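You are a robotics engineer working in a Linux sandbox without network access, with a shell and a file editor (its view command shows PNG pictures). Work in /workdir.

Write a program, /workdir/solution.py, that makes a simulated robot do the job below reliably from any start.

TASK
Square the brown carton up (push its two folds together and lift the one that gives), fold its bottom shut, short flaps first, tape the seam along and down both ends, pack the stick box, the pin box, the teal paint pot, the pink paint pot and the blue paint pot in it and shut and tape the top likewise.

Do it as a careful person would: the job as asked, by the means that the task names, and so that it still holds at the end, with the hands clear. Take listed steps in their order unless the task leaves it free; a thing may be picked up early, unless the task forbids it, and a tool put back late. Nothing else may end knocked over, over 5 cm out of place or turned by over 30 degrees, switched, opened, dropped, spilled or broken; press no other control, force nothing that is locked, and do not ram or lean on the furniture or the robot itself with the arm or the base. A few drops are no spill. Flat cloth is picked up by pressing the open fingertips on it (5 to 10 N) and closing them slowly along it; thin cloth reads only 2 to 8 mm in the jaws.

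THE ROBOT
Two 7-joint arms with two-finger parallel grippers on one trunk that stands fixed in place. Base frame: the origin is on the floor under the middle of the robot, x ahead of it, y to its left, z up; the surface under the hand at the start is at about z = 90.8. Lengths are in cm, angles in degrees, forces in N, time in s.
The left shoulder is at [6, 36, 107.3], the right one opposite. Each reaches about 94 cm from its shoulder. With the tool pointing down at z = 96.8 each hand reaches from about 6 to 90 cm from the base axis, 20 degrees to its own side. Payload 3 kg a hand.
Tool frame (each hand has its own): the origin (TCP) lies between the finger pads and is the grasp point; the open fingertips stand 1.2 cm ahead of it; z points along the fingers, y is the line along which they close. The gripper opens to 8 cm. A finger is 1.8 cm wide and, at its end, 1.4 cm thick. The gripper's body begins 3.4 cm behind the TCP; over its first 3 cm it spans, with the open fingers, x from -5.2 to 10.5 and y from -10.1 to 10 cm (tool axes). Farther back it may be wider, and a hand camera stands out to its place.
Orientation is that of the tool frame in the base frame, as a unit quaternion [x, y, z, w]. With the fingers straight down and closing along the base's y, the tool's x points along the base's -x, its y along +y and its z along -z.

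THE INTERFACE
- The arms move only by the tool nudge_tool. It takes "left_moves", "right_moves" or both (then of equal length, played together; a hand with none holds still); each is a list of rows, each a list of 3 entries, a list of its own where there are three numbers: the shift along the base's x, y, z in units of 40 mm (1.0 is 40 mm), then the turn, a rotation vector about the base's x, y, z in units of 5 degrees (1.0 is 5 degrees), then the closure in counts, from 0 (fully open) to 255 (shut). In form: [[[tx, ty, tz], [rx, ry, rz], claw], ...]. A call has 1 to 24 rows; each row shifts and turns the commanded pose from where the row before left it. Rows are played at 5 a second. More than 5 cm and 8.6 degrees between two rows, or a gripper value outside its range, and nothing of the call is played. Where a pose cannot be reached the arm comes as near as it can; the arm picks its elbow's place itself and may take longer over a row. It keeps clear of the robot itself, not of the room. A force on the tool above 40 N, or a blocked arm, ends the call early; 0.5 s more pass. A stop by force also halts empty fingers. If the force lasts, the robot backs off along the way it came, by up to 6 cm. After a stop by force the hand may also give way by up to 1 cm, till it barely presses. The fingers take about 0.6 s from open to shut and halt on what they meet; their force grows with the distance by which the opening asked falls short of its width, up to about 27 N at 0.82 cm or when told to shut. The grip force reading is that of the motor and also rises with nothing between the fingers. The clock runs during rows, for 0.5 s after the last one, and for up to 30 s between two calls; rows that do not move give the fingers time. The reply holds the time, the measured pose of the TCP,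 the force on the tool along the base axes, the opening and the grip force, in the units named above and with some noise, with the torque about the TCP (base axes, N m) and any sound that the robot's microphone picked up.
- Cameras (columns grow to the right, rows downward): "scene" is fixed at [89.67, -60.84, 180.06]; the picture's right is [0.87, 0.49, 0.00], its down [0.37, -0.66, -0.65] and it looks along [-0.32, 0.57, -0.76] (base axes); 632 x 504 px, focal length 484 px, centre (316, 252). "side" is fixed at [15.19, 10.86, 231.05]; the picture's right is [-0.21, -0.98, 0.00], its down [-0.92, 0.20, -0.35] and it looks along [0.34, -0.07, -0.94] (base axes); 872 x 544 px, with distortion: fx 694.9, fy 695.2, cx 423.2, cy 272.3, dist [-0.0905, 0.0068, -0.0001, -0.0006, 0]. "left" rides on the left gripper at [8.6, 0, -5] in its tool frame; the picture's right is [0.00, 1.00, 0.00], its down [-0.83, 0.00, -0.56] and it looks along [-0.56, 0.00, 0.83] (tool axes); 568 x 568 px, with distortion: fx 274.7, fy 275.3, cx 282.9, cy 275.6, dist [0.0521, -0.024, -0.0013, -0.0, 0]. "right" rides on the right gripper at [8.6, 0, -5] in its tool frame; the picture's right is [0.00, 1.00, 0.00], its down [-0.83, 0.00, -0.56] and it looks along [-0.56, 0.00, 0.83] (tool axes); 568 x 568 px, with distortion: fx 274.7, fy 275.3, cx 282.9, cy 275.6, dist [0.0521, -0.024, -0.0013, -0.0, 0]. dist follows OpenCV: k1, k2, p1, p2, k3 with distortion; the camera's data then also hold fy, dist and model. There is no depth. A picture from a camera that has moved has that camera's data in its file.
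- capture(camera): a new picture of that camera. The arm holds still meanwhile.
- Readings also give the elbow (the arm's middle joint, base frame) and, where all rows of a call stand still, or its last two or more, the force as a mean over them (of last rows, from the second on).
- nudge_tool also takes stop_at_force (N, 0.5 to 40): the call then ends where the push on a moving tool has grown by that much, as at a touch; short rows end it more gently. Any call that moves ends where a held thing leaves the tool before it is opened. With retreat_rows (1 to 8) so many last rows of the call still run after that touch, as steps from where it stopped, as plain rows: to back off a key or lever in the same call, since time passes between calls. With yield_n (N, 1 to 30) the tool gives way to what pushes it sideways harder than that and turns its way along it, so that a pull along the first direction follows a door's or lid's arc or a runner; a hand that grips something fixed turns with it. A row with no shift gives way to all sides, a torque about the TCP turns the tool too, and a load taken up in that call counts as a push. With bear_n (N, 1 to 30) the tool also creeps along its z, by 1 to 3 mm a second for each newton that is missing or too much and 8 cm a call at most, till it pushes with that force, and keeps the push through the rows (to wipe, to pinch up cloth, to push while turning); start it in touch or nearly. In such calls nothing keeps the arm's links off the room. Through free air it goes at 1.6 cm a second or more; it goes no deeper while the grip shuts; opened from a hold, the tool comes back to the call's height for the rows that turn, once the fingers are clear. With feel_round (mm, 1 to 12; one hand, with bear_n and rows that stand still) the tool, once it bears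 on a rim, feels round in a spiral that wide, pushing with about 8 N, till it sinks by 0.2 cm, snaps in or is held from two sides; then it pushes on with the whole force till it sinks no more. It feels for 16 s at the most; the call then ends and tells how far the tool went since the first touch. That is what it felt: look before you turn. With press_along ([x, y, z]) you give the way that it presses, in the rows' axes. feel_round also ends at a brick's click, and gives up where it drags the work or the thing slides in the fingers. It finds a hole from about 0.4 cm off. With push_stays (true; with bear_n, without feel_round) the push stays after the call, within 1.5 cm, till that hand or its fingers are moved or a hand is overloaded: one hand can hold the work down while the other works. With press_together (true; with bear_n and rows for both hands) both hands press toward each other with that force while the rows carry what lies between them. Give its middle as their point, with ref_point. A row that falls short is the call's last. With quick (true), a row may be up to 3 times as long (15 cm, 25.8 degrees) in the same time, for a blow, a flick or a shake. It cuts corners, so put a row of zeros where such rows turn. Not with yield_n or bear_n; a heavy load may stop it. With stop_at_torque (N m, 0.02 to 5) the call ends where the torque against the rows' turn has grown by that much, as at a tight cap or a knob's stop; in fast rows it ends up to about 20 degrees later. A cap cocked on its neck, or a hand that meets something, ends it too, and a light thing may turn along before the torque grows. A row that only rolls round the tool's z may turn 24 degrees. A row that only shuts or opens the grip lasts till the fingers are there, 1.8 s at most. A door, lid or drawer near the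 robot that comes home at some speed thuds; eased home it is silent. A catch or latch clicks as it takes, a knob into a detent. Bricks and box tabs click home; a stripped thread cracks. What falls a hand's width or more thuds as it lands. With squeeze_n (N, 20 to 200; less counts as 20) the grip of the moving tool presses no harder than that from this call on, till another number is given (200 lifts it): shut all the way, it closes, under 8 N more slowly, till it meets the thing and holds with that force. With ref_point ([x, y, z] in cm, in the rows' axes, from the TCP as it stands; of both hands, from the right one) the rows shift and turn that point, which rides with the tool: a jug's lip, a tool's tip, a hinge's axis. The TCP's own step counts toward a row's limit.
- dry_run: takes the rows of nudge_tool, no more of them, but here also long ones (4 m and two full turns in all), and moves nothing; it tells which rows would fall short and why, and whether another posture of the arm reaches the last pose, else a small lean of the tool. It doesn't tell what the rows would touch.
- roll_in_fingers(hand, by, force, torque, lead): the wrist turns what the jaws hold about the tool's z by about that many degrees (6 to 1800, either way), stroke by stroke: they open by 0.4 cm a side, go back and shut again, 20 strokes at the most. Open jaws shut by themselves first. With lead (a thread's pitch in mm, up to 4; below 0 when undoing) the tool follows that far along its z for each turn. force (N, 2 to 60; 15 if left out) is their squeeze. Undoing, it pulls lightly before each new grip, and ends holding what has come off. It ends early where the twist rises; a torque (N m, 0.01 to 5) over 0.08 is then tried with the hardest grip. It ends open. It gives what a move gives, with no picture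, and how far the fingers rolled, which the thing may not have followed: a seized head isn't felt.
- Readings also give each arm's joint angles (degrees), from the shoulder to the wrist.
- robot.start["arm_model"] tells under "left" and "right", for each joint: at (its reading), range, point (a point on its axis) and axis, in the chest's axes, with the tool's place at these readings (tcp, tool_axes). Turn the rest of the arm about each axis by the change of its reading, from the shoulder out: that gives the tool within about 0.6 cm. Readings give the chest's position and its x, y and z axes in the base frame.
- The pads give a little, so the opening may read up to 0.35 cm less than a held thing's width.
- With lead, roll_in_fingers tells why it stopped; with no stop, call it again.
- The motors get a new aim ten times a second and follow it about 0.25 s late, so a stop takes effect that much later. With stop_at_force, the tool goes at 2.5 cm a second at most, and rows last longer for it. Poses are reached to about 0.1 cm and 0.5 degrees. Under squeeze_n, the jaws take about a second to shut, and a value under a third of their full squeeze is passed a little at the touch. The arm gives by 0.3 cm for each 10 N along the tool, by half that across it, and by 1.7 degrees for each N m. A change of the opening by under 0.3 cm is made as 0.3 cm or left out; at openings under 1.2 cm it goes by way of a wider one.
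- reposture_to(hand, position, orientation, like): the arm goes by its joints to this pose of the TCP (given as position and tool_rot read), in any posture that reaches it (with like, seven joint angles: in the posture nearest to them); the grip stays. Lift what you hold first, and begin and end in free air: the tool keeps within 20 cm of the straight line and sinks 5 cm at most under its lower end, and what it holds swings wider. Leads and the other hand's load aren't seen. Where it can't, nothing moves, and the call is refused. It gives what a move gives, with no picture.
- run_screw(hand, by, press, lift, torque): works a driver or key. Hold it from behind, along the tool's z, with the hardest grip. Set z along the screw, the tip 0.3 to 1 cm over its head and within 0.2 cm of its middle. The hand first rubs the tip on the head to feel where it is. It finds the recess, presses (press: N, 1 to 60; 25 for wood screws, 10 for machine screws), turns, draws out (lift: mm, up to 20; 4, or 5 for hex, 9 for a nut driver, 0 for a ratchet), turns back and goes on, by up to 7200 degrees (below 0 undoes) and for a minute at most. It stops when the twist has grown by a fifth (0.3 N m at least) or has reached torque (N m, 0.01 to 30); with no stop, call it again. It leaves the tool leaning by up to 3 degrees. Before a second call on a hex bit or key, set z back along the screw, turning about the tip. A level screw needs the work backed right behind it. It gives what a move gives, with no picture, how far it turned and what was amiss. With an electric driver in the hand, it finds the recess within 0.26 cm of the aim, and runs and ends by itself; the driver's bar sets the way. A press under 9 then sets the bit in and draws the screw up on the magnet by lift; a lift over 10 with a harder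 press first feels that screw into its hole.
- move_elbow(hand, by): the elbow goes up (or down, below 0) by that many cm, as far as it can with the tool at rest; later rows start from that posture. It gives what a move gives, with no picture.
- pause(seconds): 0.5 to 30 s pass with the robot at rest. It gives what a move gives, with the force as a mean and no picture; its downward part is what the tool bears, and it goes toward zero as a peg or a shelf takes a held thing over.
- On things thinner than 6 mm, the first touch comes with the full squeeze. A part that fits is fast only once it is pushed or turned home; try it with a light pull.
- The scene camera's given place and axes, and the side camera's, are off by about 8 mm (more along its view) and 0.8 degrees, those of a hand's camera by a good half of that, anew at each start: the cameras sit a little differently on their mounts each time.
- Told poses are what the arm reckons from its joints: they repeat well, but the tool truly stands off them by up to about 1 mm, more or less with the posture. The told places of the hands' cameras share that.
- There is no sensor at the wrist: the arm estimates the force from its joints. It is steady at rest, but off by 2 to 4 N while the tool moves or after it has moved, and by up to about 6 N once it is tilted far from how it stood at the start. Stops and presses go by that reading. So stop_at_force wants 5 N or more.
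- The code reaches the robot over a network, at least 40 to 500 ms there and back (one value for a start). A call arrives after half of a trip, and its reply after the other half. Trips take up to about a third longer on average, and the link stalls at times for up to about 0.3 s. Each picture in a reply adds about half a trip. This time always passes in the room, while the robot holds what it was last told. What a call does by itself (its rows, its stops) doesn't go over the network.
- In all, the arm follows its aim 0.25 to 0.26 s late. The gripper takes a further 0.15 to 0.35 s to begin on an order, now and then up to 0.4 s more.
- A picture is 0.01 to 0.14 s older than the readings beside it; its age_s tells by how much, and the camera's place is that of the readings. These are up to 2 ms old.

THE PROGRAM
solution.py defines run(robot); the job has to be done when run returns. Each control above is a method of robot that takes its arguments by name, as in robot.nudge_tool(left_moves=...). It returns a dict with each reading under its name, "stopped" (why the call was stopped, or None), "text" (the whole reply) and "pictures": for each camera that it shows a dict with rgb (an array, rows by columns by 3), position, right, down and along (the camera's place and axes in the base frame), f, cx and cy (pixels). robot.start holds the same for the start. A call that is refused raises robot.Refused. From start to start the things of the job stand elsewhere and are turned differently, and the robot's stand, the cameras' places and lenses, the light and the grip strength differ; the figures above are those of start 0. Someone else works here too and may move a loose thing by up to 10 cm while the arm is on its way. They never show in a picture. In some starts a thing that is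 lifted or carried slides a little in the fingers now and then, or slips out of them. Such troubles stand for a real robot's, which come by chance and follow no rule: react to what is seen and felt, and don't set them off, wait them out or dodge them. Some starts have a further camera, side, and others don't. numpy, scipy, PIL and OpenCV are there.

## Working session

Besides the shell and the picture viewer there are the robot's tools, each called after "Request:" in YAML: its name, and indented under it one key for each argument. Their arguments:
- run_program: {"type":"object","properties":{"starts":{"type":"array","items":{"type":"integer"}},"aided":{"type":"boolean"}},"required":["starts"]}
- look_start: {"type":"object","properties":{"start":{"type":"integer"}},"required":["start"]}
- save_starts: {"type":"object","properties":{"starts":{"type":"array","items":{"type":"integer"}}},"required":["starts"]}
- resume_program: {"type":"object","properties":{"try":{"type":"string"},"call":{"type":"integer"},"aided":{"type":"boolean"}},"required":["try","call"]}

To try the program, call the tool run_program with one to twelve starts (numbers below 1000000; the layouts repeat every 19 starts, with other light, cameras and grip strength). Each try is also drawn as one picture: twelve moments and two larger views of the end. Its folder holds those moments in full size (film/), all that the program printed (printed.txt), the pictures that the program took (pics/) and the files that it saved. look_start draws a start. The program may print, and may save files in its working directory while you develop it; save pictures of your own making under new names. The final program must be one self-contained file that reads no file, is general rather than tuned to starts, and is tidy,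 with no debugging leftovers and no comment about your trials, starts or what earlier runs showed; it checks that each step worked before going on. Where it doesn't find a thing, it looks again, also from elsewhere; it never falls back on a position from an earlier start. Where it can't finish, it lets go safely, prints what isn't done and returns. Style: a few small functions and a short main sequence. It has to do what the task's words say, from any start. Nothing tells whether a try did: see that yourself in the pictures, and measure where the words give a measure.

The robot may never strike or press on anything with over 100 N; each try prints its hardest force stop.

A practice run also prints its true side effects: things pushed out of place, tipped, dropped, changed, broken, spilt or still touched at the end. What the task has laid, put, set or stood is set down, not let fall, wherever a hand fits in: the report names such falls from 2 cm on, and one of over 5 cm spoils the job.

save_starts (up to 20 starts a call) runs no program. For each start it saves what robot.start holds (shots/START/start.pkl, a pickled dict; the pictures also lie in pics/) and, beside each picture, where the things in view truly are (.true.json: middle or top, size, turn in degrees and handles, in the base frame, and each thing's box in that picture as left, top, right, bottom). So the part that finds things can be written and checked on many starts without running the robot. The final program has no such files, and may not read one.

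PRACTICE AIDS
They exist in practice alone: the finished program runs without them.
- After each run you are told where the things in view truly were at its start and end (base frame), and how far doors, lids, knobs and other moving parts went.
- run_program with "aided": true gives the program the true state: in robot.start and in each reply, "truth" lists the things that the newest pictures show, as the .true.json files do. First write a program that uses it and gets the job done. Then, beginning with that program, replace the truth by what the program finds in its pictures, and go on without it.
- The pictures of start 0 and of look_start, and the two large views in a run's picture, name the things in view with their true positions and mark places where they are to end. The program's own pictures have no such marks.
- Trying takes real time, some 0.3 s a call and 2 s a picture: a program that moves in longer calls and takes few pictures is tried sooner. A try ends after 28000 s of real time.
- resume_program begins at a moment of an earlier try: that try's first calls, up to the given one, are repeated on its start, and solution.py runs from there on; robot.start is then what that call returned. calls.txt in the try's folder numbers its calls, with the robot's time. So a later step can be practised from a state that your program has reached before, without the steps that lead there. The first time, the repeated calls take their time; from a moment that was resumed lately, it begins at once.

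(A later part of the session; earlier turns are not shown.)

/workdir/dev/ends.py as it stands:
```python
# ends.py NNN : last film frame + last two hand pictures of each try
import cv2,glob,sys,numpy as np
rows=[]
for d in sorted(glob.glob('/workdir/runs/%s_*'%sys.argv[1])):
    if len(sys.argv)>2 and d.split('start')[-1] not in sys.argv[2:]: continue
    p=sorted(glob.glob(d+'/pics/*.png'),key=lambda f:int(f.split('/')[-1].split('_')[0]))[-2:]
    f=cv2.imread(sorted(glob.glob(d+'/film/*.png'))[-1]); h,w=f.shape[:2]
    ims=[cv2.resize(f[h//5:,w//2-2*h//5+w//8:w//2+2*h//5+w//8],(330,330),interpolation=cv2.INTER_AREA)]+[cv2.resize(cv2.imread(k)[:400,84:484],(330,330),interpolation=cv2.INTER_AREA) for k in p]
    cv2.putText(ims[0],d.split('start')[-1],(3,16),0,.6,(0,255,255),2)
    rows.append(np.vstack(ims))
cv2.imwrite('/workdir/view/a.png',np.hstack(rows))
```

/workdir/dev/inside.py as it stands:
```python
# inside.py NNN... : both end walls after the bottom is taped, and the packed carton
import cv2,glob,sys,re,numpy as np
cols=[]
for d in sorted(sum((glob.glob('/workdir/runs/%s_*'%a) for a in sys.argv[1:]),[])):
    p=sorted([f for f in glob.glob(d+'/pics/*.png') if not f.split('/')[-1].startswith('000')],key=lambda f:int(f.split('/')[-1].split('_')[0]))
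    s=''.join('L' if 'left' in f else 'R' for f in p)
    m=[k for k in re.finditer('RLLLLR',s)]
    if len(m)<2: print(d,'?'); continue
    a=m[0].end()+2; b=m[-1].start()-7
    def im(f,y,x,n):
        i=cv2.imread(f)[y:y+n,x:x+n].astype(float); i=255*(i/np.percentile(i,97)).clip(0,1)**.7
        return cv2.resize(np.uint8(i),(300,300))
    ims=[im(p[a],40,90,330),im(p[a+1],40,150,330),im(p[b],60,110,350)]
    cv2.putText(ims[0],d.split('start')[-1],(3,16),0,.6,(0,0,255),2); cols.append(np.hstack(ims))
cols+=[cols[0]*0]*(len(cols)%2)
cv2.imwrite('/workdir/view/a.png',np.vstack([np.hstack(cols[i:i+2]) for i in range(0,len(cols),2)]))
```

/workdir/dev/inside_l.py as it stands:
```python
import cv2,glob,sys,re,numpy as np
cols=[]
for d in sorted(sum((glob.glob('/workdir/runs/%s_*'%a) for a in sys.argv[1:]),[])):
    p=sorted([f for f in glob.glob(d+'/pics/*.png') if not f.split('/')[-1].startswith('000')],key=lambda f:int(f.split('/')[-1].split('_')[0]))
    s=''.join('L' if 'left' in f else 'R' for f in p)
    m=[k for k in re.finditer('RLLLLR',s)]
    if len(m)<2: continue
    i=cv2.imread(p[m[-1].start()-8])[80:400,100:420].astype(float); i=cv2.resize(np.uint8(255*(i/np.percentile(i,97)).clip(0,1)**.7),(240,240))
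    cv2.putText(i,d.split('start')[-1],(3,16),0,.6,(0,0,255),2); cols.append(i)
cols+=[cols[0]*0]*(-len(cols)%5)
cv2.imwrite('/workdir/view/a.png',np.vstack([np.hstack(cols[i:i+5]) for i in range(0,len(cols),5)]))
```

Request:
run_program:
  starts: [153,154,155,156,157,158,159,160,161]

```text
start 153: the program ran to its end; ended at 1124 s after 502 calls; force stops 0; side effects: none; picture: runs/088_start153/film.png
truly, at the start (base frame, cm): brown carton middle [70.2, 19.4, 90.7], turned -89.0 degrees; stick box middle [89.4, 48.9, 91.9], turned 148.0 degrees; brown carton inside top [65.7, 19.3, 99.4], turned -89.0 degrees; pin box middle [64.2, 38.7, 92.3], turned 107.0 degrees; teal paint pot middle [65.8, 53.0, 92.5], turned 111.0 degrees; pink paint pot middle [74.9, 55.3, 92.5], turned -168.0 degrees; blue paint pot middle [55.3, -23.6, 92.5], turned -67.0 degrees; brown carton back bottom flap middle [61.0, 2.3, 91.7], turned to 0.0 degrees (shut 90.0, open 0.0); brown carton right bottom flap middle [61.4, -1.2, 91.0], turned to -0.0 degrees (shut 90.0, open 0.0); brown carton left bottom flap middle [61.1, 22.8, 91.4], turned to 0.0 degrees (shut 90.0, open 0.0); brown carton back wall middle [70.4, 2.4, 91.7], turned to 178.0 degrees (shut 90.0, open 0.0); brown carton front bottom flap middle [60.8, 19.3, 90.7], turned to 0.0 degrees (shut 90.0, open 0.0); brown carton right wall middle [70.4, -1.1, 91.0], turned to 2.0 degrees (shut 90.0, open 0.0); brown carton left wall middle [70.1, 22.9, 91.4], turned to 2.0 degrees (shut 90.0, open 0.0); brown carton back top flap middle [79.8, 2.5, 91.7], turned to 0.0 degrees (shut 90.0, open 0.0); brown carton right top flap middle [79.4, -1.0, 91.0], turned to -0.0 degrees (shut 90.0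, open 0.0)
truly, at the end (base frame, cm): brown carton middle [65.7, -4.4, 95.8], turned 175.0 degrees; stick box middle [66.2, 4.6, 92.3], turned -94.0 degrees; brown carton inside top [66.4, 4.2, 91.3], turned 175.0 degrees; pin box middle [56.7, 1.3, 93.1], turned 86.0 degrees; teal paint pot middle [75.2, 0.4, 93.3], turned -157.0 degrees; pink paint pot middle [57.3, 8.4, 93.3], turned -35.0 degrees; blue paint pot middle [75.5, 6.6, 93.3], turned -156.0 degrees; brown carton back top flap middle [66.5, 8.6, 100.8], turned to 90.3 degrees (shut 90.0, open 0.0); brown carton front top flap middle [66.1, -0.1, 100.8], turned to 90.2 degrees (shut 90.0, open 0.0); brown carton right top flap middle [58.4, 4.9, 100.5], turned to 90.0 degrees (shut 90.0, open 0.0); brown carton back wall middle [66.8, 12.9, 95.8], turned to 91.1 degrees (shut 90.0, open 0.0); brown carton left top flap middle [74.1, 3.5, 100.5], turned to 90.0 degrees (shut 90.0, open 0.0); brown carton right wall middle [54.1, 5.2, 95.8], turned to 88.9 degrees (shut 90.0, open 0.0); brown carton back bottom flap middle [66.5, 8.6, 90.7], turned to 90.0 degrees (shut 90.0, open 0.0); brown carton front bottom flap middle [66.1, -0.1, 90.7], turned to 90.0 degrees (shut 90.0, open 0.0); brown carton left wall middle [78.4, 3.3, 95.8], turned to 88.9 degrees (shut 90.0, open 0.0)
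truly, parts that move: brown carton back bottom flap turns from 90 (shut) to 0 (open) degrees: 0 at the start, -0.1 to 90.3 on the way, 90 at the end; brown carton right bottom flap turns from 90 (shut) to 0 (open) degrees: -0 at the start, -0 to 129.5 on the way, 89.7 at the end; brown carton left bottom flap turns from 90 (shut) to 0 (open) degrees: 0 at the start, -0.4 to 128 on the way, 89.7 at the end; brown carton back wall turns from 90 (shut) to 0 (open) degrees: 178 at the start, 85.7 to 178 on the way, 91.1 at the end; brown carton front bottom flap turns from 90 (shut) to 0 (open) degrees: 0 at the start, 0 to 90.3 on the way, 90 at the end; brown carton right wall turns from 90 (shut) to 0 (open) degrees: 2 at the start, 2 to 94.3 on the way, 88.9 at the end; brown carton left wall turns from 90 (shut) to 0 (open) degrees: 2 at the start, 2 to 94.3 on the way, 88.9 at the end; brown carton back top flap turns from 90 (shut) to 0 (open) degrees: 0 at the start, -6.6 to 90.3 on the way, 90.3 at the end
Looking again: the pin box isn't where it was.
Looking again: the stick box isn't where it was.
The carton is packed and taped.

start 154: the program ran to its end; ended at 1222 s after 489 calls; force stops 0; side effects: none; picture: runs/088_start154/film.png
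truly, at the start (base frame, cm): brown carton middle [66.1, -6.8, 91.5], turned -100.0 degrees; stick box middle [70.0, 14.6, 92.7], turned -17.0 degrees; brown carton inside top [61.7, -6.1, 100.2], turned -100.0 degrees; pin box middle [71.9, 29.9, 93.1], turned 176.0 degrees; teal paint pot middle [86.1, 15.7, 93.3], turned -52.0 degrees; pink paint pot middle [60.6, 25.1, 93.3], turned -104.0 degrees; blue paint pot middle [54.1, -40.3, 93.3], turned 85.0 degrees; brown carton back bottom flap middle [54.0, -22.0, 92.5], turned to 0.0 degrees (shut 90.0, open 0.0); brown carton right bottom flap middle [53.8, -25.5, 91.8], turned to -0.0 degrees (shut 90.0, open 0.0); brown carton back wall middle [63.3, -23.6, 92.5], turned to 178.0 degrees (shut 90.0, open 0.0); brown carton right wall middle [62.7, -27.1, 91.8], turned to 2.0 degrees (shut 90.0, open 0.0); brown carton front bottom flap middle [56.9, -5.3, 91.5], turned to 0.0 degrees (shut 90.0, open 0.0); brown carton left bottom flap middle [57.8, -1.9, 92.2], turned to 0.0 degrees (shut 90.0, open 0.0); brown carton left wall middle [66.7, -3.4, 92.2], turned to 2.0 degrees (shut 90.0, open 0.0); brown carton back top flap middle [72.5, -25.2, 92.5], turned to 0.0 degrees (shut 90.0, open 0.0); brown carton right top flap middle [71.5, -28.6, 91.8], turned to -0.0 degrees (shut 90.0, open 0.0)
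truly, at the end (base frame, cm): brown carton middle [64.8, -12.2, 96.5], turned 169.0 degrees; stick box middle [66.2, -3.1, 93.1], turned -101.0 degrees; brown carton inside top [66.5, -3.7, 92.1], turned 169.0 degrees; pin box middle [56.5, -5.5, 93.8], turned -97.0 degrees; teal paint pot middle [74.2, -8.8, 94.0], turned -165.0 degrees; pink paint pot middle [58.2, 2.0, 94.0], turned 104.0 degrees; blue paint pot middle [75.3, -2.1, 94.0], turned -38.0 degrees; brown carton front top flap middle [65.7, -8.0, 101.6], turned to 90.2 degrees (shut 90.0, open 0.0); brown carton back top flap middle [66.8, 0.7, 101.6], turned to 90.3 degrees (shut 90.0, open 0.0); brown carton right top flap middle [58.5, -2.0, 101.2], turned to 90.0 degrees (shut 90.0, open 0.0); brown carton back wall middle [67.6, 4.9, 96.5], turned to 92.3 degrees (shut 90.0, open 0.0); brown carton left top flap middle [73.9, -5.4, 101.2], turned to 90.0 degrees (shut 90.0, open 0.0); brown carton right wall middle [54.3, -1.2, 96.5], turned to 87.7 degrees (shut 90.0, open 0.0); brown carton front bottom flap middle [65.7, -8.0, 91.5], turned to 90.0 degrees (shut 90.0, open 0.0); brown carton back bottom flap middle [66.8, 0.7, 91.5], turned to 90.0 degrees (shut 90.0, open 0.0); brown carton left wall middle [78.2, -6.1, 96.5], turned to 87.7 degrees (shut 90.0, open 0.0)
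truly, parts that move: brown carton back bottom flap turns from 90 (shut) to 0 (open) degrees: 0 at the start, -0.1 to 90.3 on the way, 90 at the end; brown carton right bottom flap turns from 90 (shut) to 0 (open) degrees: -0 at the start, -0.3 to 129.4 on the way, 89.7 at the end; brown carton back wall turns from 90 (shut) to 0 (open) degrees: 178 at the start, 86.3 to 178 on the way, 92.3 at the end; brown carton right wall turns from 90 (shut) to 0 (open) degrees: 2 at the start, 2 to 93.7 on the way, 87.7 at the end; brown carton front bottom flap turns from 90 (shut) to 0 (open) degrees: 0 at the start, -0.5 to 90.3 on the way, 90 at the end; brown carton left bottom flap turns from 90 (shut) to 0 (open) degrees: 0 at the start, -0.6 to 128.4 on the way, 89.7 at the end; brown carton left wall turns from 90 (shut) to 0 (open) degrees: 2 at the start, 2 to 93.7 on the way, 87.7 at the end; brown carton back top flap turns from 90 (shut) to 0 (open) degrees: 0 at the start, -6.9 to 90.3 on the way, 90.3 at the end
Looking again: the pink paint pot isn't where it was.
The carton is packed and taped.

start 155: the program ran to its end; ended at 1274 s after 513 calls; force stops 0; side effects: none; picture: runs/088_start155/film.png
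truly, at the start (base frame, cm): brown carton middle [77.8, -10.1, 92.2], turned -118.0 degrees; stick box middle [89.1, 21.3, 93.4], turned -83.0 degrees; brown carton inside top [73.9, -8.0, 100.9], turned -118.0 degrees; pin box middle [75.9, 10.6, 93.8], turned 10.0 degrees; teal paint pot middle [71.3, 29.8, 94.0], turned 136.0 degrees; pink paint pot middle [65.7, 18.3, 94.0], turned 85.0 degrees; blue paint pot middle [56.6, -43.3, 94.0], turned -15.0 degrees; brown carton back bottom flap middle [61.6, -20.6, 93.2], turned to 0.0 degrees (shut 90.0, open 0.0); brown carton right bottom flap middle [60.3, -23.9, 92.5], turned to -0.0 degrees (shut 90.0, open 0.0); brown carton back wall middle [69.8, -25.1, 93.2], turned to 178.0 degrees (shut 90.0, open 0.0); brown carton right wall middle [68.2, -28.2, 92.5], turned to 2.0 degrees (shut 90.0, open 0.0); brown carton back top flap middle [78.1, -29.5, 93.2], turned to 0.0 degrees (shut 90.0, open 0.0); brown carton right top flap middle [76.1, -32.4, 92.5], turned to -0.0 degrees (shut 90.0, open 0.0); brown carton front bottom flap middle [69.6, -5.6, 92.2], turned to 0.0 degrees (shut 90.0, open 0.0); brown carton left bottom flap middle [71.6, -2.7, 92.9], turned to 0.0 degrees (shut 90.0, open 0.0); brown carton left wall middle [79.5, -7.0, 92.9], turned to 2.0 degrees (shut 90.0, open 0.0)
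truly, at the end (base frame, cm): brown carton middle [65.4, -12.5, 97.3], turned 170.0 degrees; stick box middle [67.0, -4.2, 93.8], turned 80.0 degrees; brown carton inside top [66.9, -4.0, 92.8], turned 170.0 degrees; pin box middle [58.6, -4.0, 94.5], turned 60.0 degrees; teal paint pot middle [75.3, -8.7, 94.8], turned -5.0 degrees; pink paint pot middle [58.1, 3.4, 94.8], turned -24.0 degrees; blue paint pot middle [76.1, -2.2, 94.8], turned 66.0 degrees; brown carton front top flap middle [66.2, -8.3, 102.3], turned to 90.2 degrees (shut 90.0, open 0.0); brown carton back top flap middle [67.3, 0.4, 102.3], turned to 90.3 degrees (shut 90.0, open 0.0); brown carton right top flap middle [59.0, -2.5, 101.9], turned to 90.0 degrees (shut 90.0, open 0.0); brown carton back wall middle [68.0, 4.6, 97.3], turned to 91.5 degrees (shut 90.0, open 0.0); brown carton left top flap middle [74.4, -5.4, 101.9], turned to 90.0 degrees (shut 90.0, open 0.0); brown carton right wall middle [54.7, -1.8, 97.3], turned to 88.5 degrees (shut 90.0, open 0.0); brown carton front bottom flap middle [66.2, -8.3, 92.2], turned to 90.0 degrees (shut 90.0, open 0.0); brown carton back bottom flap middle [67.3, 0.4, 92.2], turned to 90.0 degrees (shut 90.0, open 0.0); brown carton left wall middle [78.7, -6.1, 97.3], turned to 88.5 degrees (shut 90.0, open 0.0)
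truly, parts that move: brown carton back bottom flap turns from 90 (shut) to 0 (open) degrees: 0 at the start, -0.3 to 90.3 on the way, 90 at the end; brown carton right bottom flap turns from 90 (shut) to 0 (open) degrees: -0 at the start, -0 to 126.6 on the way, 89.7 at the end; brown carton back wall turns from 90 (shut) to 0 (open) degrees: 178 at the start, 85.7 to 178 on the way, 91.5 at the end; brown carton right wall turns from 90 (shut) to 0 (open) degrees: 2 at the start, 2 to 94.3 on the way, 88.5 at the end; brown carton back top flap turns from 90 (shut) to 0 (open) degrees: 0 at the start, -6.7 to 90.3 on the way, 90.3 at the end; brown carton right top flap turns from 90 (shut) to 0 (open) degrees: -0 at the start, -0 to 129.6 on the way, 90 at the end; brown carton front bottom flap turns from 90 (shut) to 0 (open) degrees: 0 at the start, -0.5 to 90.3 on the way, 90 at the end; brown carton left bottom flap turns from 90 (shut) to 0 (open) degrees: 0 at the start, -0.6 to 131.2 on the way, 89.7 at the end
The carton is packed and taped.

start 156: the program ran to its end; ended at 1154 s after 484 calls; force stops 0; side effects: none; picture: runs/088_start156/film.png
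truly, at the start (base frame, cm): brown carton middle [69.4, 0.8, 91.2], turned -89.0 degrees; stick box middle [83.6, 26.4, 92.4], turned 100.0 degrees; brown carton inside top [65.0, 0.7, 99.9], turned -89.0 degrees; pin box middle [68.4, 33.8, 92.8], turned 149.0 degrees; teal paint pot middle [94.8, 26.6, 93.0], turned -59.0 degrees; pink paint pot middle [66.1, 24.2, 93.0], turned -36.0 degrees; blue paint pot middle [55.9, -32.9, 93.0], turned 18.0 degrees; brown carton back bottom flap middle [60.4, -16.4, 92.2], turned to 0.0 degrees (shut 90.0, open 0.0); brown carton back wall middle [69.8, -16.2, 92.2], turned to 178.0 degrees (shut 90.0, open 0.0); brown carton right bottom flap middle [60.9, -19.9, 91.5], turned to -0.0 degrees (shut 90.0, open 0.0); brown carton right wall middle [69.9, -19.7, 91.5], turned to 2.0 degrees (shut 90.0, open 0.0); brown carton front bottom flap middle [60.1, 0.6, 91.2], turned to 0.0 degrees (shut 90.0, open 0.0); brown carton back top flap middle [79.2, -16.0, 92.2], turned to 0.0 degrees (shut 90.0, open 0.0); brown carton right top flap middle [78.9, -19.5, 91.5], turned to -0.0 degrees (shut 90.0, open 0.0); brown carton left bottom flap middle [60.4, 4.1, 91.9], turned to 0.0 degrees (shut 90.0, open 0.0); brown carton left wall middle [69.4, 4.3, 91.9], turned to 2.0 degrees (shut 90.0, open 0.0)
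truly, at the end (base frame, cm): brown carton middle [64.7, -12.5, 96.3], turned 169.0 degrees; stick box middle [66.0, -3.7, 92.8], turned -101.0 degrees; brown carton inside top [66.3, -3.9, 91.8], turned 169.0 degrees; pin box middle [58.1, 1.4, 93.6], turned -101.0 degrees; teal paint pot middle [56.5, -5.3, 93.8], turned 16.0 degrees; pink paint pot middle [74.5, -8.6, 93.8], turned -2.0 degrees; blue paint pot middle [75.7, -2.6, 93.8], turned -87.0 degrees; brown carton front top flap middle [65.5, -8.2, 101.3], turned to 90.2 degrees (shut 90.0, open 0.0); brown carton back top flap middle [66.6, 0.4, 101.3], turned to 90.3 degrees (shut 90.0, open 0.0); brown carton right top flap middle [58.4, -2.3, 101.0], turned to 90.0 degrees (shut 90.0, open 0.0); brown carton back wall middle [67.4, 4.7, 96.3], turned to 92.0 degrees (shut 90.0, open 0.0); brown carton left top flap middle [73.8, -5.5, 101.0], turned to 90.0 degrees (shut 90.0, open 0.0); brown carton right wall middle [54.1, -1.6, 96.3], turned to 88.0 degrees (shut 90.0, open 0.0); brown carton front bottom flap middle [65.5, -8.2, 91.2], turned to 90.0 degrees (shut 90.0, open 0.0); brown carton back bottom flap middle [66.6, 0.4, 91.2], turned to 90.0 degrees (shut 90.0, open 0.0); brown carton left wall middle [78.0, -6.1, 96.3], turned to 88.0 degrees (shut 90.0, open 0.0)
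truly, parts that move: brown carton back bottom flap turns from 90 (shut) to 0 (open) degrees: 0 at the start, -0.8 to 90.3 on the way, 90 at the end; brown carton back wall turns from 90 (shut) to 0 (open) degrees: 178 at the start, 85.7 to 178 on the way, 92 at the end; brown carton right bottom flap turns from 90 (shut) to 0 (open) degrees: -0 at the start, -0.2 to 128.6 on the way, 89.7 at the end; brown carton right wall turns from 90 (shut) to 0 (open) degrees: 2 at the start, 2 to 94.3 on the way, 88 at the end; brown carton front bottom flap turns from 90 (shut) to 0 (open) degrees: 0 at the start, -0.1 to 90.3 on the way, 90 at the end; brown carton back top flap turns from 90 (shut) to 0 (open) degrees: 0 at the start, -7 to 90.3 on the way, 90.3 at the end; brown carton right top flap turns from 90 (shut) to 0 (open) degrees: -0 at the start, -0.4 to 128.9 on the way, 90 at the end; brown carton left bottom flap turns from 90 (shut) to 0 (open) degrees: 0 at the start, -0.4 to 127.9 on the way, 89.7 at the end
Looking again: the pink paint pot isn't where it was.
The carton is packed and taped.

start 157: the program ran to its end; ended at 1024 s after 450 calls; force stops 0; side effects: none; picture: runs/088_start157/film.png
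truly, at the start (base frame, cm): stick box middle [87.7, 31.1, 93.0], turned -179.0 degrees; brown carton inside top [65.3, 10.3, 100.4], turned -110.0 degrees; pin box middle [70.2, 33.6, 93.4], turned 116.0 degrees; teal paint pot middle [61.3, 36.1, 93.6], turned 62.0 degrees; pink paint pot middle [65.6, 47.4, 93.6], turned -61.0 degrees; blue paint pot middle [56.1, -35.8, 93.6], turned 170.0 degrees; brown carton back bottom flap middle [54.8, -4.0, 92.7], turned to 0.0 degrees (shut 90.0, open 0.0); brown carton right bottom flap middle [54.0, -7.4, 92.0], turned to -0.0 degrees (shut 90.0, open 0.0); brown carton back wall middle [63.6, -7.2, 92.7], turned to 178.0 degrees (shut 90.0, open 0.0); brown carton left bottom flap middle [62.2, 15.2, 92.4], turned to 0.0 degrees (shut 90.0, open 0.0); brown carton front bottom flap middle [60.7, 12.0, 91.7], turned to 0.0 degrees (shut 90.0, open 0.0); brown carton back top flap middle [72.5, -10.4, 92.7], turned to 0.0 degrees (shut 90.0, open 0.0); brown carton right top flap middle [70.9, -13.6, 92.0], turned to -0.0 degrees (shut 90.0, open 0.0); brown carton left wall middle [70.7, 12.1, 92.4], turned to 2.0 degrees (shut 90.0, open 0.0); brown carton front top flap middle [78.3, 5.5, 91.7], turned to 0.0 degrees (shut 90.0, open 0.0)
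truly, at the end (base frame, cm): brown carton middle [65.0, -11.3, 96.8], turned 170.0 degrees; stick box middle [66.2, -2.6, 93.3], turned 80.0 degrees; brown carton inside top [66.5, -2.8, 92.3], turned 170.0 degrees; pin box middle [58.1, 2.4, 94.1], turned -100.0 degrees; teal paint pot middle [74.5, -7.0, 94.3], turned 141.0 degrees; pink paint pot middle [56.5, -4.5, 94.3], turned 17.0 degrees; blue paint pot middle [75.5, -1.2, 94.3], turned 71.0 degrees; brown carton front top flap middle [65.8, -7.1, 101.9], turned to 90.2 degrees (shut 90.0, open 0.0); brown carton back top flap middle [66.8, 1.6, 101.9], turned to 90.3 degrees (shut 90.0, open 0.0); brown carton right top flap middle [58.6, -1.3, 101.5], turned to 90.0 degrees (shut 90.0, open 0.0); brown carton back wall middle [67.5, 5.9, 96.8], turned to 91.7 degrees (shut 90.0, open 0.0); brown carton left top flap middle [74.0, -4.2, 101.5], turned to 90.0 degrees (shut 90.0, open 0.0); brown carton right wall middle [54.3, -0.7, 96.8], turned to 88.3 degrees (shut 90.0, open 0.0); brown carton front bottom flap middle [65.8, -7.1, 91.7], turned to 90.0 degrees (shut 90.0, open 0.0); brown carton back bottom flap middle [66.8, 1.6, 91.7], turned to 90.0 degrees (shut 90.0, open 0.0); brown carton left wall middle [78.3, -4.8, 96.8], turned to 88.3 degrees (shut 90.0, open 0.0)
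truly, parts that move: brown carton back bottom flap turns from 90 (shut) to 0 (open) degrees: 0 at the start, -0.4 to 90.3 on the way, 90 at the end; brown carton right bottom flap turns from 90 (shut) to 0 (open) degrees: -0 at the start, -0.4 to 128.3 on the way, 89.8 at the end; brown carton back wall turns from 90 (shut) to 0 (open) degrees: 178 at the start, 85.9 to 178 on the way, 91.7 at the end; brown carton left bottom flap turns from 90 (shut) to 0 (open) degrees: 0 at the start, -0.4 to 129.7 on the way, 89.7 at the end; brown carton front bottom flap turns from 90 (shut) to 0 (open) degrees: 0 at the start, -0.5 to 90.3 on the way, 90 at the end; brown carton back top flap turns from 90 (shut) to 0 (open) degrees: 0 at the start, -7 to 90.3 on the way, 90.3 at the end; brown carton right top flap turns from 90 (shut) to 0 (open) degrees: -0 at the start, -0.6 to 130.1 on the way, 90 at the end; brown carton left wall turns from 90 (shut) to 0 (open) degrees: 2 at the start, 2 to 94.1 on the way, 88.3 at the end
The carton is packed and taped.

start 158: the program ran to its end; ended at 1086 s after 495 calls; force stops 0; side effects: none; picture: runs/088_start158/film.png
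truly, at the start (base frame, cm): brown carton middle [67.1, 10.9, 90.8], turned -90.0 degrees; stick box middle [82.3, 36.2, 92.1], turned 1.0 degrees; brown carton inside top [62.6, 10.9, 99.5], turned -90.0 degrees; pin box middle [64.7, 48.5, 92.5], turned -5.0 degrees; teal paint pot middle [86.7, 28.2, 92.7], turned -58.0 degrees; pink paint pot middle [85.9, 15.1, 92.7], turned -87.0 degrees; blue paint pot middle [50.5, -34.2, 92.7], turned 129.0 degrees; brown carton back bottom flap middle [57.7, -6.1, 91.8], turned to 0.0 degrees (shut 90.0, open 0.0); brown carton left bottom flap middle [58.1, 14.4, 91.5], turned to 0.0 degrees (shut 90.0, open 0.0); brown carton right bottom flap middle [58.1, -9.6, 91.1], turned to -0.0 degrees (shut 90.0, open 0.0); brown carton left wall middle [67.1, 14.4, 91.5], turned to 2.0 degrees (shut 90.0, open 0.0); brown carton front bottom flap middle [57.7, 10.9, 90.8], turned to 0.0 degrees (shut 90.0, open 0.0); brown carton back wall middle [67.1, -6.1, 91.8], turned to 178.0 degrees (shut 90.0, open 0.0); brown carton right wall middle [67.1, -9.6, 91.1], turned to 2.0 degrees (shut 90.0, open 0.0); brown carton left top flap middle [76.1, 14.4, 91.5], turned to 0.0 degrees (shut 90.0, open 0.0); brown carton front top flap middle [76.5, 10.9, 90.8], turned to 0.0 degrees (shut 90.0, open 0.0)
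truly, at the end (base frame, cm): brown carton middle [65.2, -10.0, 95.9], turned 171.0 degrees; stick box middle [66.3, -1.4, 92.4], turned -100.0 degrees; brown carton inside top [66.5, -1.4, 91.4], turned 171.0 degrees; teal paint pot middle [74.7, -6.1, 93.4], turned 20.0 degrees; pink paint pot middle [57.7, 3.4, 93.4], turned -1.0 degrees; blue paint pot middle [75.8, 0.4, 93.4], turned 37.0 degrees; brown carton front top flap middle [65.9, -5.7, 101.0], turned to 90.2 degrees (shut 90.0, open 0.0); brown carton back top flap middle [66.7, 3.0, 100.9], turned to 90.3 degrees (shut 90.0, open 0.0); brown carton right top flap middle [58.5, 0.0, 100.6], turned to 90.0 degrees (shut 90.0, open 0.0); brown carton back wall middle [67.4, 7.2, 95.9], turned to 91.7 degrees (shut 90.0, open 0.0); brown carton left top flap middle [74.1, -2.7, 100.6], turned to 90.0 degrees (shut 90.0, open 0.0); brown carton right wall middle [54.3, 0.5, 95.9], turned to 88.3 degrees (shut 90.0, open 0.0); brown carton front bottom flap middle [65.9, -5.7, 90.8], turned to 90.0 degrees (shut 90.0, open 0.0); brown carton back bottom flap middle [66.7, 3.0, 90.8], turned to 90.0 degrees (shut 90.0, open 0.0); blue tape gun middle [73.7, -33.0, 93.6], turned 5.0 degrees; brown carton left wall middle [78.3, -3.3, 95.9], turned to 88.3 degrees (shut 90.0, open 0.0)
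truly, parts that move: brown carton back bottom flap turns from 90 (shut) to 0 (open) degrees: 0 at the start, -0.6 to 90.3 on the way, 90 at the end; brown carton left bottom flap turns from 90 (shut) to 0 (open) degrees: 0 at the start, -0.5 to 129.1 on the way, 89.7 at the end; brown carton right bottom flap turns from 90 (shut) to 0 (open) degrees: -0 at the start, -0.7 to 129.4 on the way, 89.7 at the end; brown carton left wall turns from 90 (shut) to 0 (open) degrees: 2 at the start, 2 to 94.1 on the way, 88.3 at the end; brown carton front bottom flap turns from 90 (shut) to 0 (open) degrees: 0 at the start, 0 to 90.3 on the way, 90 at the end; brown carton back wall turns from 90 (shut) to 0 (open) degrees: 178 at the start, 85.9 to 178 on the way, 91.7 at the end; brown carton right wall turns from 90 (shut) to 0 (open) degrees: 2 at the start, 2 to 94.1 on the way, 88.3 at the end; brown carton left top flap turns from 90 (shut) to 0 (open) degrees: 0 at the start, 0 to 130.5 on the way, 90 at the end
Looking again: the pink paint pot isn't where it was.
The carton is packed and taped.

start 159: the program ran to its end; ended at 1252 s after 490 calls; force stops 0; side effects: none; picture: runs/088_start159/film.png
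truly, at the start (base frame, cm): brown carton middle [73.9, 4.2, 91.9], turned -87.0 degrees; stick box middle [98.2, 33.6, 93.1], turned -19.0 degrees; brown carton inside top [69.4, 4.0, 100.6], turned -87.0 degrees; pin box middle [74.6, 34.5, 93.5], turned -92.0 degrees; teal paint pot middle [76.3, 21.2, 93.7], turned -82.0 degrees; pink paint pot middle [68.6, 20.0, 93.7], turned 90.0 degrees; blue paint pot middle [61.1, -35.8, 93.7], turned -29.0 degrees; brown carton back bottom flap middle [65.3, -13.2, 92.9], turned to 0.0 degrees (shut 90.0, open 0.0); brown carton right bottom flap middle [65.8, -16.7, 92.2], turned to -0.0 degrees (shut 90.0, open 0.0); brown carton back wall middle [74.6, -12.7, 92.9], turned to 178.0 degrees (shut 90.0, open 0.0); brown carton right wall middle [74.8, -16.3, 92.2], turned to 2.0 degrees (shut 90.0, open 0.0); brown carton left bottom flap middle [64.7, 7.3, 92.6], turned to 0.0 degrees (shut 90.0, open 0.0); brown carton front bottom flap middle [64.5, 3.8, 91.9], turned to 0.0 degrees (shut 90.0, open 0.0); brown carton right top flap middle [83.8, -15.9, 92.2], turned to -0.0 degrees (shut 90.0, open 0.0); brown carton back top flap middle [84.0, -12.3, 92.9], turned to 0.0 degrees (shut 90.0, open 0.0); brown carton left wall middle [73.7, 7.7, 92.6], turned to 2.0 degrees (shut 90.0, open 0.0)
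truly, at the end (base frame, cm): brown carton middle [64.9, -12.4, 96.9], turned 169.0 degrees; stick box middle [66.4, -3.5, 93.5], turned -102.0 degrees; brown carton inside top [66.5, -3.9, 92.5], turned 169.0 degrees; pin box middle [56.8, -5.5, 94.2], turned -101.0 degrees; teal paint pot middle [74.4, -8.6, 94.4], turned 1.0 degrees; pink paint pot middle [58.1, 1.4, 94.4], turned -9.0 degrees; brown carton front top flap middle [65.7, -8.2, 102.0], turned to 90.2 degrees (shut 90.0, open 0.0); brown carton back top flap middle [66.9, 0.4, 102.0], turned to 90.3 degrees (shut 90.0, open 0.0); brown carton right top flap middle [58.6, -2.3, 101.6], turned to 90.0 degrees (shut 90.0, open 0.0); brown carton back wall middle [67.8, 4.7, 96.9], turned to 91.5 degrees (shut 90.0, open 0.0); brown carton left top flap middle [74.0, -5.5, 101.6], turned to 90.0 degrees (shut 90.0, open 0.0); brown carton right wall middle [54.3, -1.5, 96.9], turned to 88.5 degrees (shut 90.0, open 0.0); brown carton front bottom flap middle [65.7, -8.2, 91.9], turned to 90.0 degrees (shut 90.0, open 0.0); brown carton back bottom flap middle [66.9, 0.4, 91.9], turned to 90.0 degrees (shut 90.0, open 0.0); brown carton left wall middle [78.3, -6.2, 96.9], turned to 88.5 degrees (shut 90.0, open 0.0); brown carton left bottom flap middle [74.0, -5.5, 92.3], turned to 89.7 degrees (shut 90.0, open 0.0)
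truly, parts that move: brown carton back bottom flap turns from 90 (shut) to 0 (open) degrees: 0 at the start, -0.2 to 90.3 on the way, 90 at the end; brown carton right bottom flap turns from 90 (shut) to 0 (open) degrees: -0 at the start, -0.4 to 127.4 on the way, 89.7 at the end; brown carton back wall turns from 90 (shut) to 0 (open) degrees: 178 at the start, 85.4 to 178 on the way, 91.5 at the end; brown carton right wall turns from 90 (shut) to 0 (open) degrees: 2 at the start, 2 to 94.6 on the way, 88.5 at the end; brown carton left bottom flap turns from 90 (shut) to 0 (open) degrees: 0 at the start, -1.9 to 131 on the way, 89.7 at the end; brown carton front bottom flap turns from 90 (shut) to 0 (open) degrees: 0 at the start, -0.2 to 90.3 on the way, 90 at the end; brown carton right top flap turns from 90 (shut) to 0 (open) degrees: -0 at the start, -0.3 to 131.5 on the way, 90 at the end; brown carton back top flap turns from 90 (shut) to 0 (open) degrees: 0 at the start, -7.1 to 90.3 on the way, 90.3 at the end
Looking again: the teal paint pot isn't where it was.
The carton is packed and taped.

start 160: the program ran to its end; ended at 1095 s after 475 calls; force stops 0; side effects: none; picture: runs/088_start160/film.png
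truly, at the start (base frame, cm): brown carton middle [72.9, 10.3, 91.5], turned -86.0 degrees; stick box middle [89.0, 42.0, 92.7], turned -53.0 degrees; brown carton inside top [68.4, 10.0, 100.1], turned -86.0 degrees; pin box middle [75.1, 32.2, 93.1], turned 18.0 degrees; teal paint pot middle [59.5, 30.6, 93.3], turned -162.0 degrees; pink paint pot middle [65.7, 46.1, 93.3], turned 108.0 degrees; blue paint pot middle [60.5, -31.4, 93.3], turned -124.0 degrees; brown carton back bottom flap middle [64.6, -7.3, 92.4], turned to 0.0 degrees (shut 90.0, open 0.0); brown carton right bottom flap middle [65.3, -10.8, 91.8], turned to -0.0 degrees (shut 90.0, open 0.0); brown carton back wall middle [74.0, -6.7, 92.4], turned to 178.0 degrees (shut 90.0, open 0.0); brown carton right wall middle [74.2, -10.2, 91.8], turned to 2.0 degrees (shut 90.0, open 0.0); brown carton right top flap middle [83.2, -9.6, 91.8], turned to -0.0 degrees (shut 90.0, open 0.0); brown carton back top flap middle [83.4, -6.1, 92.4], turned to 0.0 degrees (shut 90.0, open 0.0); brown carton front bottom flap middle [63.5, 9.6, 91.5], turned to 0.0 degrees (shut 90.0, open 0.0); blue tape gun middle [82.1, -31.3, 94.2], turned 14.0 degrees; brown carton left bottom flap middle [63.7, 13.2, 92.1], turned to 0.0 degrees (shut 90.0, open 0.0)
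truly, at the end (base frame, cm): brown carton middle [65.0, -10.0, 96.5], turned 171.0 degrees; stick box middle [66.2, -1.1, 93.0], turned 81.0 degrees; brown carton inside top [66.3, -1.5, 92.1], turned 171.0 degrees; pin box middle [56.8, -3.4, 93.8], turned 81.0 degrees; teal paint pot middle [74.3, -6.0, 94.0], turned -89.0 degrees; pink paint pot middle [57.7, 3.4, 94.0], turned -37.0 degrees; blue paint pot middle [75.3, 0.4, 94.0], turned 136.0 degrees; brown carton front top flap middle [65.6, -5.8, 101.6], turned to 90.2 degrees (shut 90.0, open 0.0); brown carton back top flap middle [66.5, 2.9, 101.6], turned to 90.3 degrees (shut 90.0, open 0.0); brown carton right top flap middle [58.3, -0.1, 101.2], turned to 90.0 degrees (shut 90.0, open 0.0); brown carton back wall middle [67.1, 7.2, 96.5], turned to 91.7 degrees (shut 90.0, open 0.0); brown carton left top flap middle [73.8, -2.7, 101.2], turned to 90.0 degrees (shut 90.0, open 0.0); brown carton right wall middle [54.0, 0.4, 96.5], turned to 88.3 degrees (shut 90.0, open 0.0); brown carton front bottom flap middle [65.6, -5.8, 91.5], turned to 90.0 degrees (shut 90.0, open 0.0); brown carton back bottom flap middle [66.5, 2.9, 91.5], turned to 90.0 degrees (shut 90.0, open 0.0); brown carton left wall middle [78.1, -3.2, 96.5], turned to 88.3 degrees (shut 90.0, open 0.0)
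truly, parts that move: brown carton back bottom flap turns from 90 (shut) to 0 (open) degrees: 0 at the start, 0 to 90.3 on the way, 90 at the end; brown carton right bottom flap turns from 90 (shut) to 0 (open) degrees: -0 at the start, -0.4 to 127.5 on the way, 89.7 at the end; brown carton back wall turns from 90 (shut) to 0 (open) degrees: 178 at the start, 86.1 to 178 on the way, 91.7 at the end; brown carton right wall turns from 90 (shut) to 0 (open) degrees: 2 at the start, 2 to 93.9 on the way, 88.3 at the end; brown carton right top flap turns from 90 (shut) to 0 (open) degrees: -0 at the start, -0 to 129.4 on the way, 90 at the end; brown carton back top flap turns from 90 (shut) to 0 (open) degrees: 0 at the start, -6.9 to 90.3 on the way, 90.3 at the end; brown carton front bottom flap turns from 90 (shut) to 0 (open) degrees: 0 at the start, -0.3 to 90.3 on the way, 90 at the end; brown carton left bottom flap turns from 90 (shut) to 0 (open) degrees: 0 at the start, -1.1 to 128.3 on the way, 89.7 at the end
Looking again: the blue paint pot isn't where it was.
The carton is packed and taped.

start 161: the program ran to its end; ended at 1118 s after 502 calls; force stops 0; side effects: none; picture: runs/088_start161/film.png
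truly, at the start (base frame, cm): brown carton middle [68.6, 16.9, 90.4], turned -72.0 degrees; stick box middle [93.8, 49.9, 91.6], turned -157.0 degrees; brown carton inside top [64.4, 15.5, 99.1], turned -72.0 degrees; pin box middle [78.2, 38.4, 92.0], turned 43.0 degrees; teal paint pot middle [69.2, 37.0, 92.2], turned 84.0 degrees; pink paint pot middle [63.0, 60.0, 92.2], turned -152.0 degrees; blue paint pot middle [61.3, -14.3, 92.2], turned 128.0 degrees; brown carton back bottom flap middle [64.8, -2.2, 91.4], turned to 0.0 degrees (shut 90.0, open 0.0); brown carton front bottom flap middle [59.7, 14.0, 90.4], turned to 0.0 degrees (shut 90.0, open 0.0); brown carton left bottom flap middle [59.0, 17.5, 91.1], turned to 0.0 degrees (shut 90.0, open 0.0); brown carton back wall middle [73.7, 0.7, 91.4], turned to 178.0 degrees (shut 90.0, open 0.0); brown carton left wall middle [67.6, 20.2, 91.1], turned to 2.0 degrees (shut 90.0, open 0.0); brown carton back top flap middle [82.7, 3.5, 91.4], turned to 0.0 degrees (shut 90.0, open 0.0); brown carton front top flap middle [77.6, 19.7, 90.4], turned to 0.0 degrees (shut 90.0, open 0.0); brown carton left top flap middle [76.1, 22.9, 91.1], turned to 0.0 degrees (shut 90.0, open 0.0)
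truly, at the end (base frame, cm): brown carton middle [66.4, -4.4, 95.4], turned 176.0 degrees; stick box middle [67.1, 4.4, 92.0], turned 86.0 degrees; brown carton inside top [67.1, 4.3, 91.0], turned 176.0 degrees; pin box middle [58.1, 8.2, 92.7], turned -95.0 degrees; teal paint pot middle [75.5, 0.1, 92.9], turned 5.0 degrees; pink paint pot middle [57.4, 1.5, 92.9], turned -68.0 degrees; blue paint pot middle [75.8, 7.0, 92.9], turned 75.0 degrees; brown carton back top flap middle [66.9, 8.7, 100.5], turned to 90.3 degrees (shut 90.0, open 0.0); brown carton front top flap middle [66.7, 0.0, 100.5], turned to 90.2 degrees (shut 90.0, open 0.0); brown carton right top flap middle [59.0, 5.0, 100.1], turned to 90.0 degrees (shut 90.0, open 0.0); brown carton back wall middle [67.2, 13.0, 95.4], turned to 91.6 degrees (shut 90.0, open 0.0); brown carton left top flap middle [74.7, 3.6, 100.1], turned to 90.0 degrees (shut 90.0, open 0.0); brown carton right wall middle [54.7, 5.2, 95.4], turned to 88.4 degrees (shut 90.0, open 0.0); brown carton back bottom flap middle [66.9, 8.7, 90.4], turned to 90.0 degrees (shut 90.0, open 0.0); brown carton front bottom flap middle [66.7, 0.0, 90.4], turned to 90.0 degrees (shut 90.0, open 0.0); brown carton left wall middle [79.0, 3.5, 95.4], turned to 88.4 degrees (shut 90.0, open 0.0)
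truly, parts that move: brown carton back bottom flap turns from 90 (shut) to 0 (open) degrees: 0 at the start, -0.1 to 90.3 on the way, 90 at the end; brown carton front bottom flap turns from 90 (shut) to 0 (open) degrees: 0 at the start, 0 to 90.3 on the way, 90 at the end; brown carton left bottom flap turns from 90 (shut) to 0 (open) degrees: 0 at the start, -0.4 to 129.4 on the way, 89.7 at the end; brown carton back wall turns from 90 (shut) to 0 (open) degrees: 178 at the start, 86.1 to 178 on the way, 91.6 at the end; brown carton left wall turns from 90 (shut) to 0 (open) degrees: 2 at the start, 2 to 93.9 on the way, 88.4 at the end; brown carton back top flap turns from 90 (shut) to 0 (open) degrees: 0 at the start, -6.7 to 90.3 on the way, 90.3 at the end; brown carton front top flap turns from 90 (shut) to 0 (open) degrees: 0 at the start, -7.9 to 90.3 on the way, 90.2 at the end; brown carton left top flap turns from 90 (shut) to 0 (open) degrees: 0 at the start, 0 to 129.5 on the way, 90 at the end
Looking again: the teal paint pot isn't in the fingers.
The carton is packed and taped.
```

```bash
cd /workdir; python3 dev/ends.py 088; python3 -c "
import cv2,numpy as np
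i=cv2.imread('view/a.png')[:660]; a=i[:,:1650]; b=np.zeros_like(a); b[:,:1320]=i[:,1650:]
cv2.imwrite('view/b.png',cv2.resize(np.vstack([a,b]),None,fx=.85,fy=.85,interpolation=cv2.INTER_AREA))"; python3 dev/inside_l.py 088; cp view/a.png view/c.png; python3 dev/inside.py 088; python3 -c "
import cv2
cv2.imwrite('view/a.png',cv2.resize(cv2.imread('view/a.png'),None,fx=.8,fy=.8,interpolation=cv2.INTER_AREA))"
```

```text
(no output)
```

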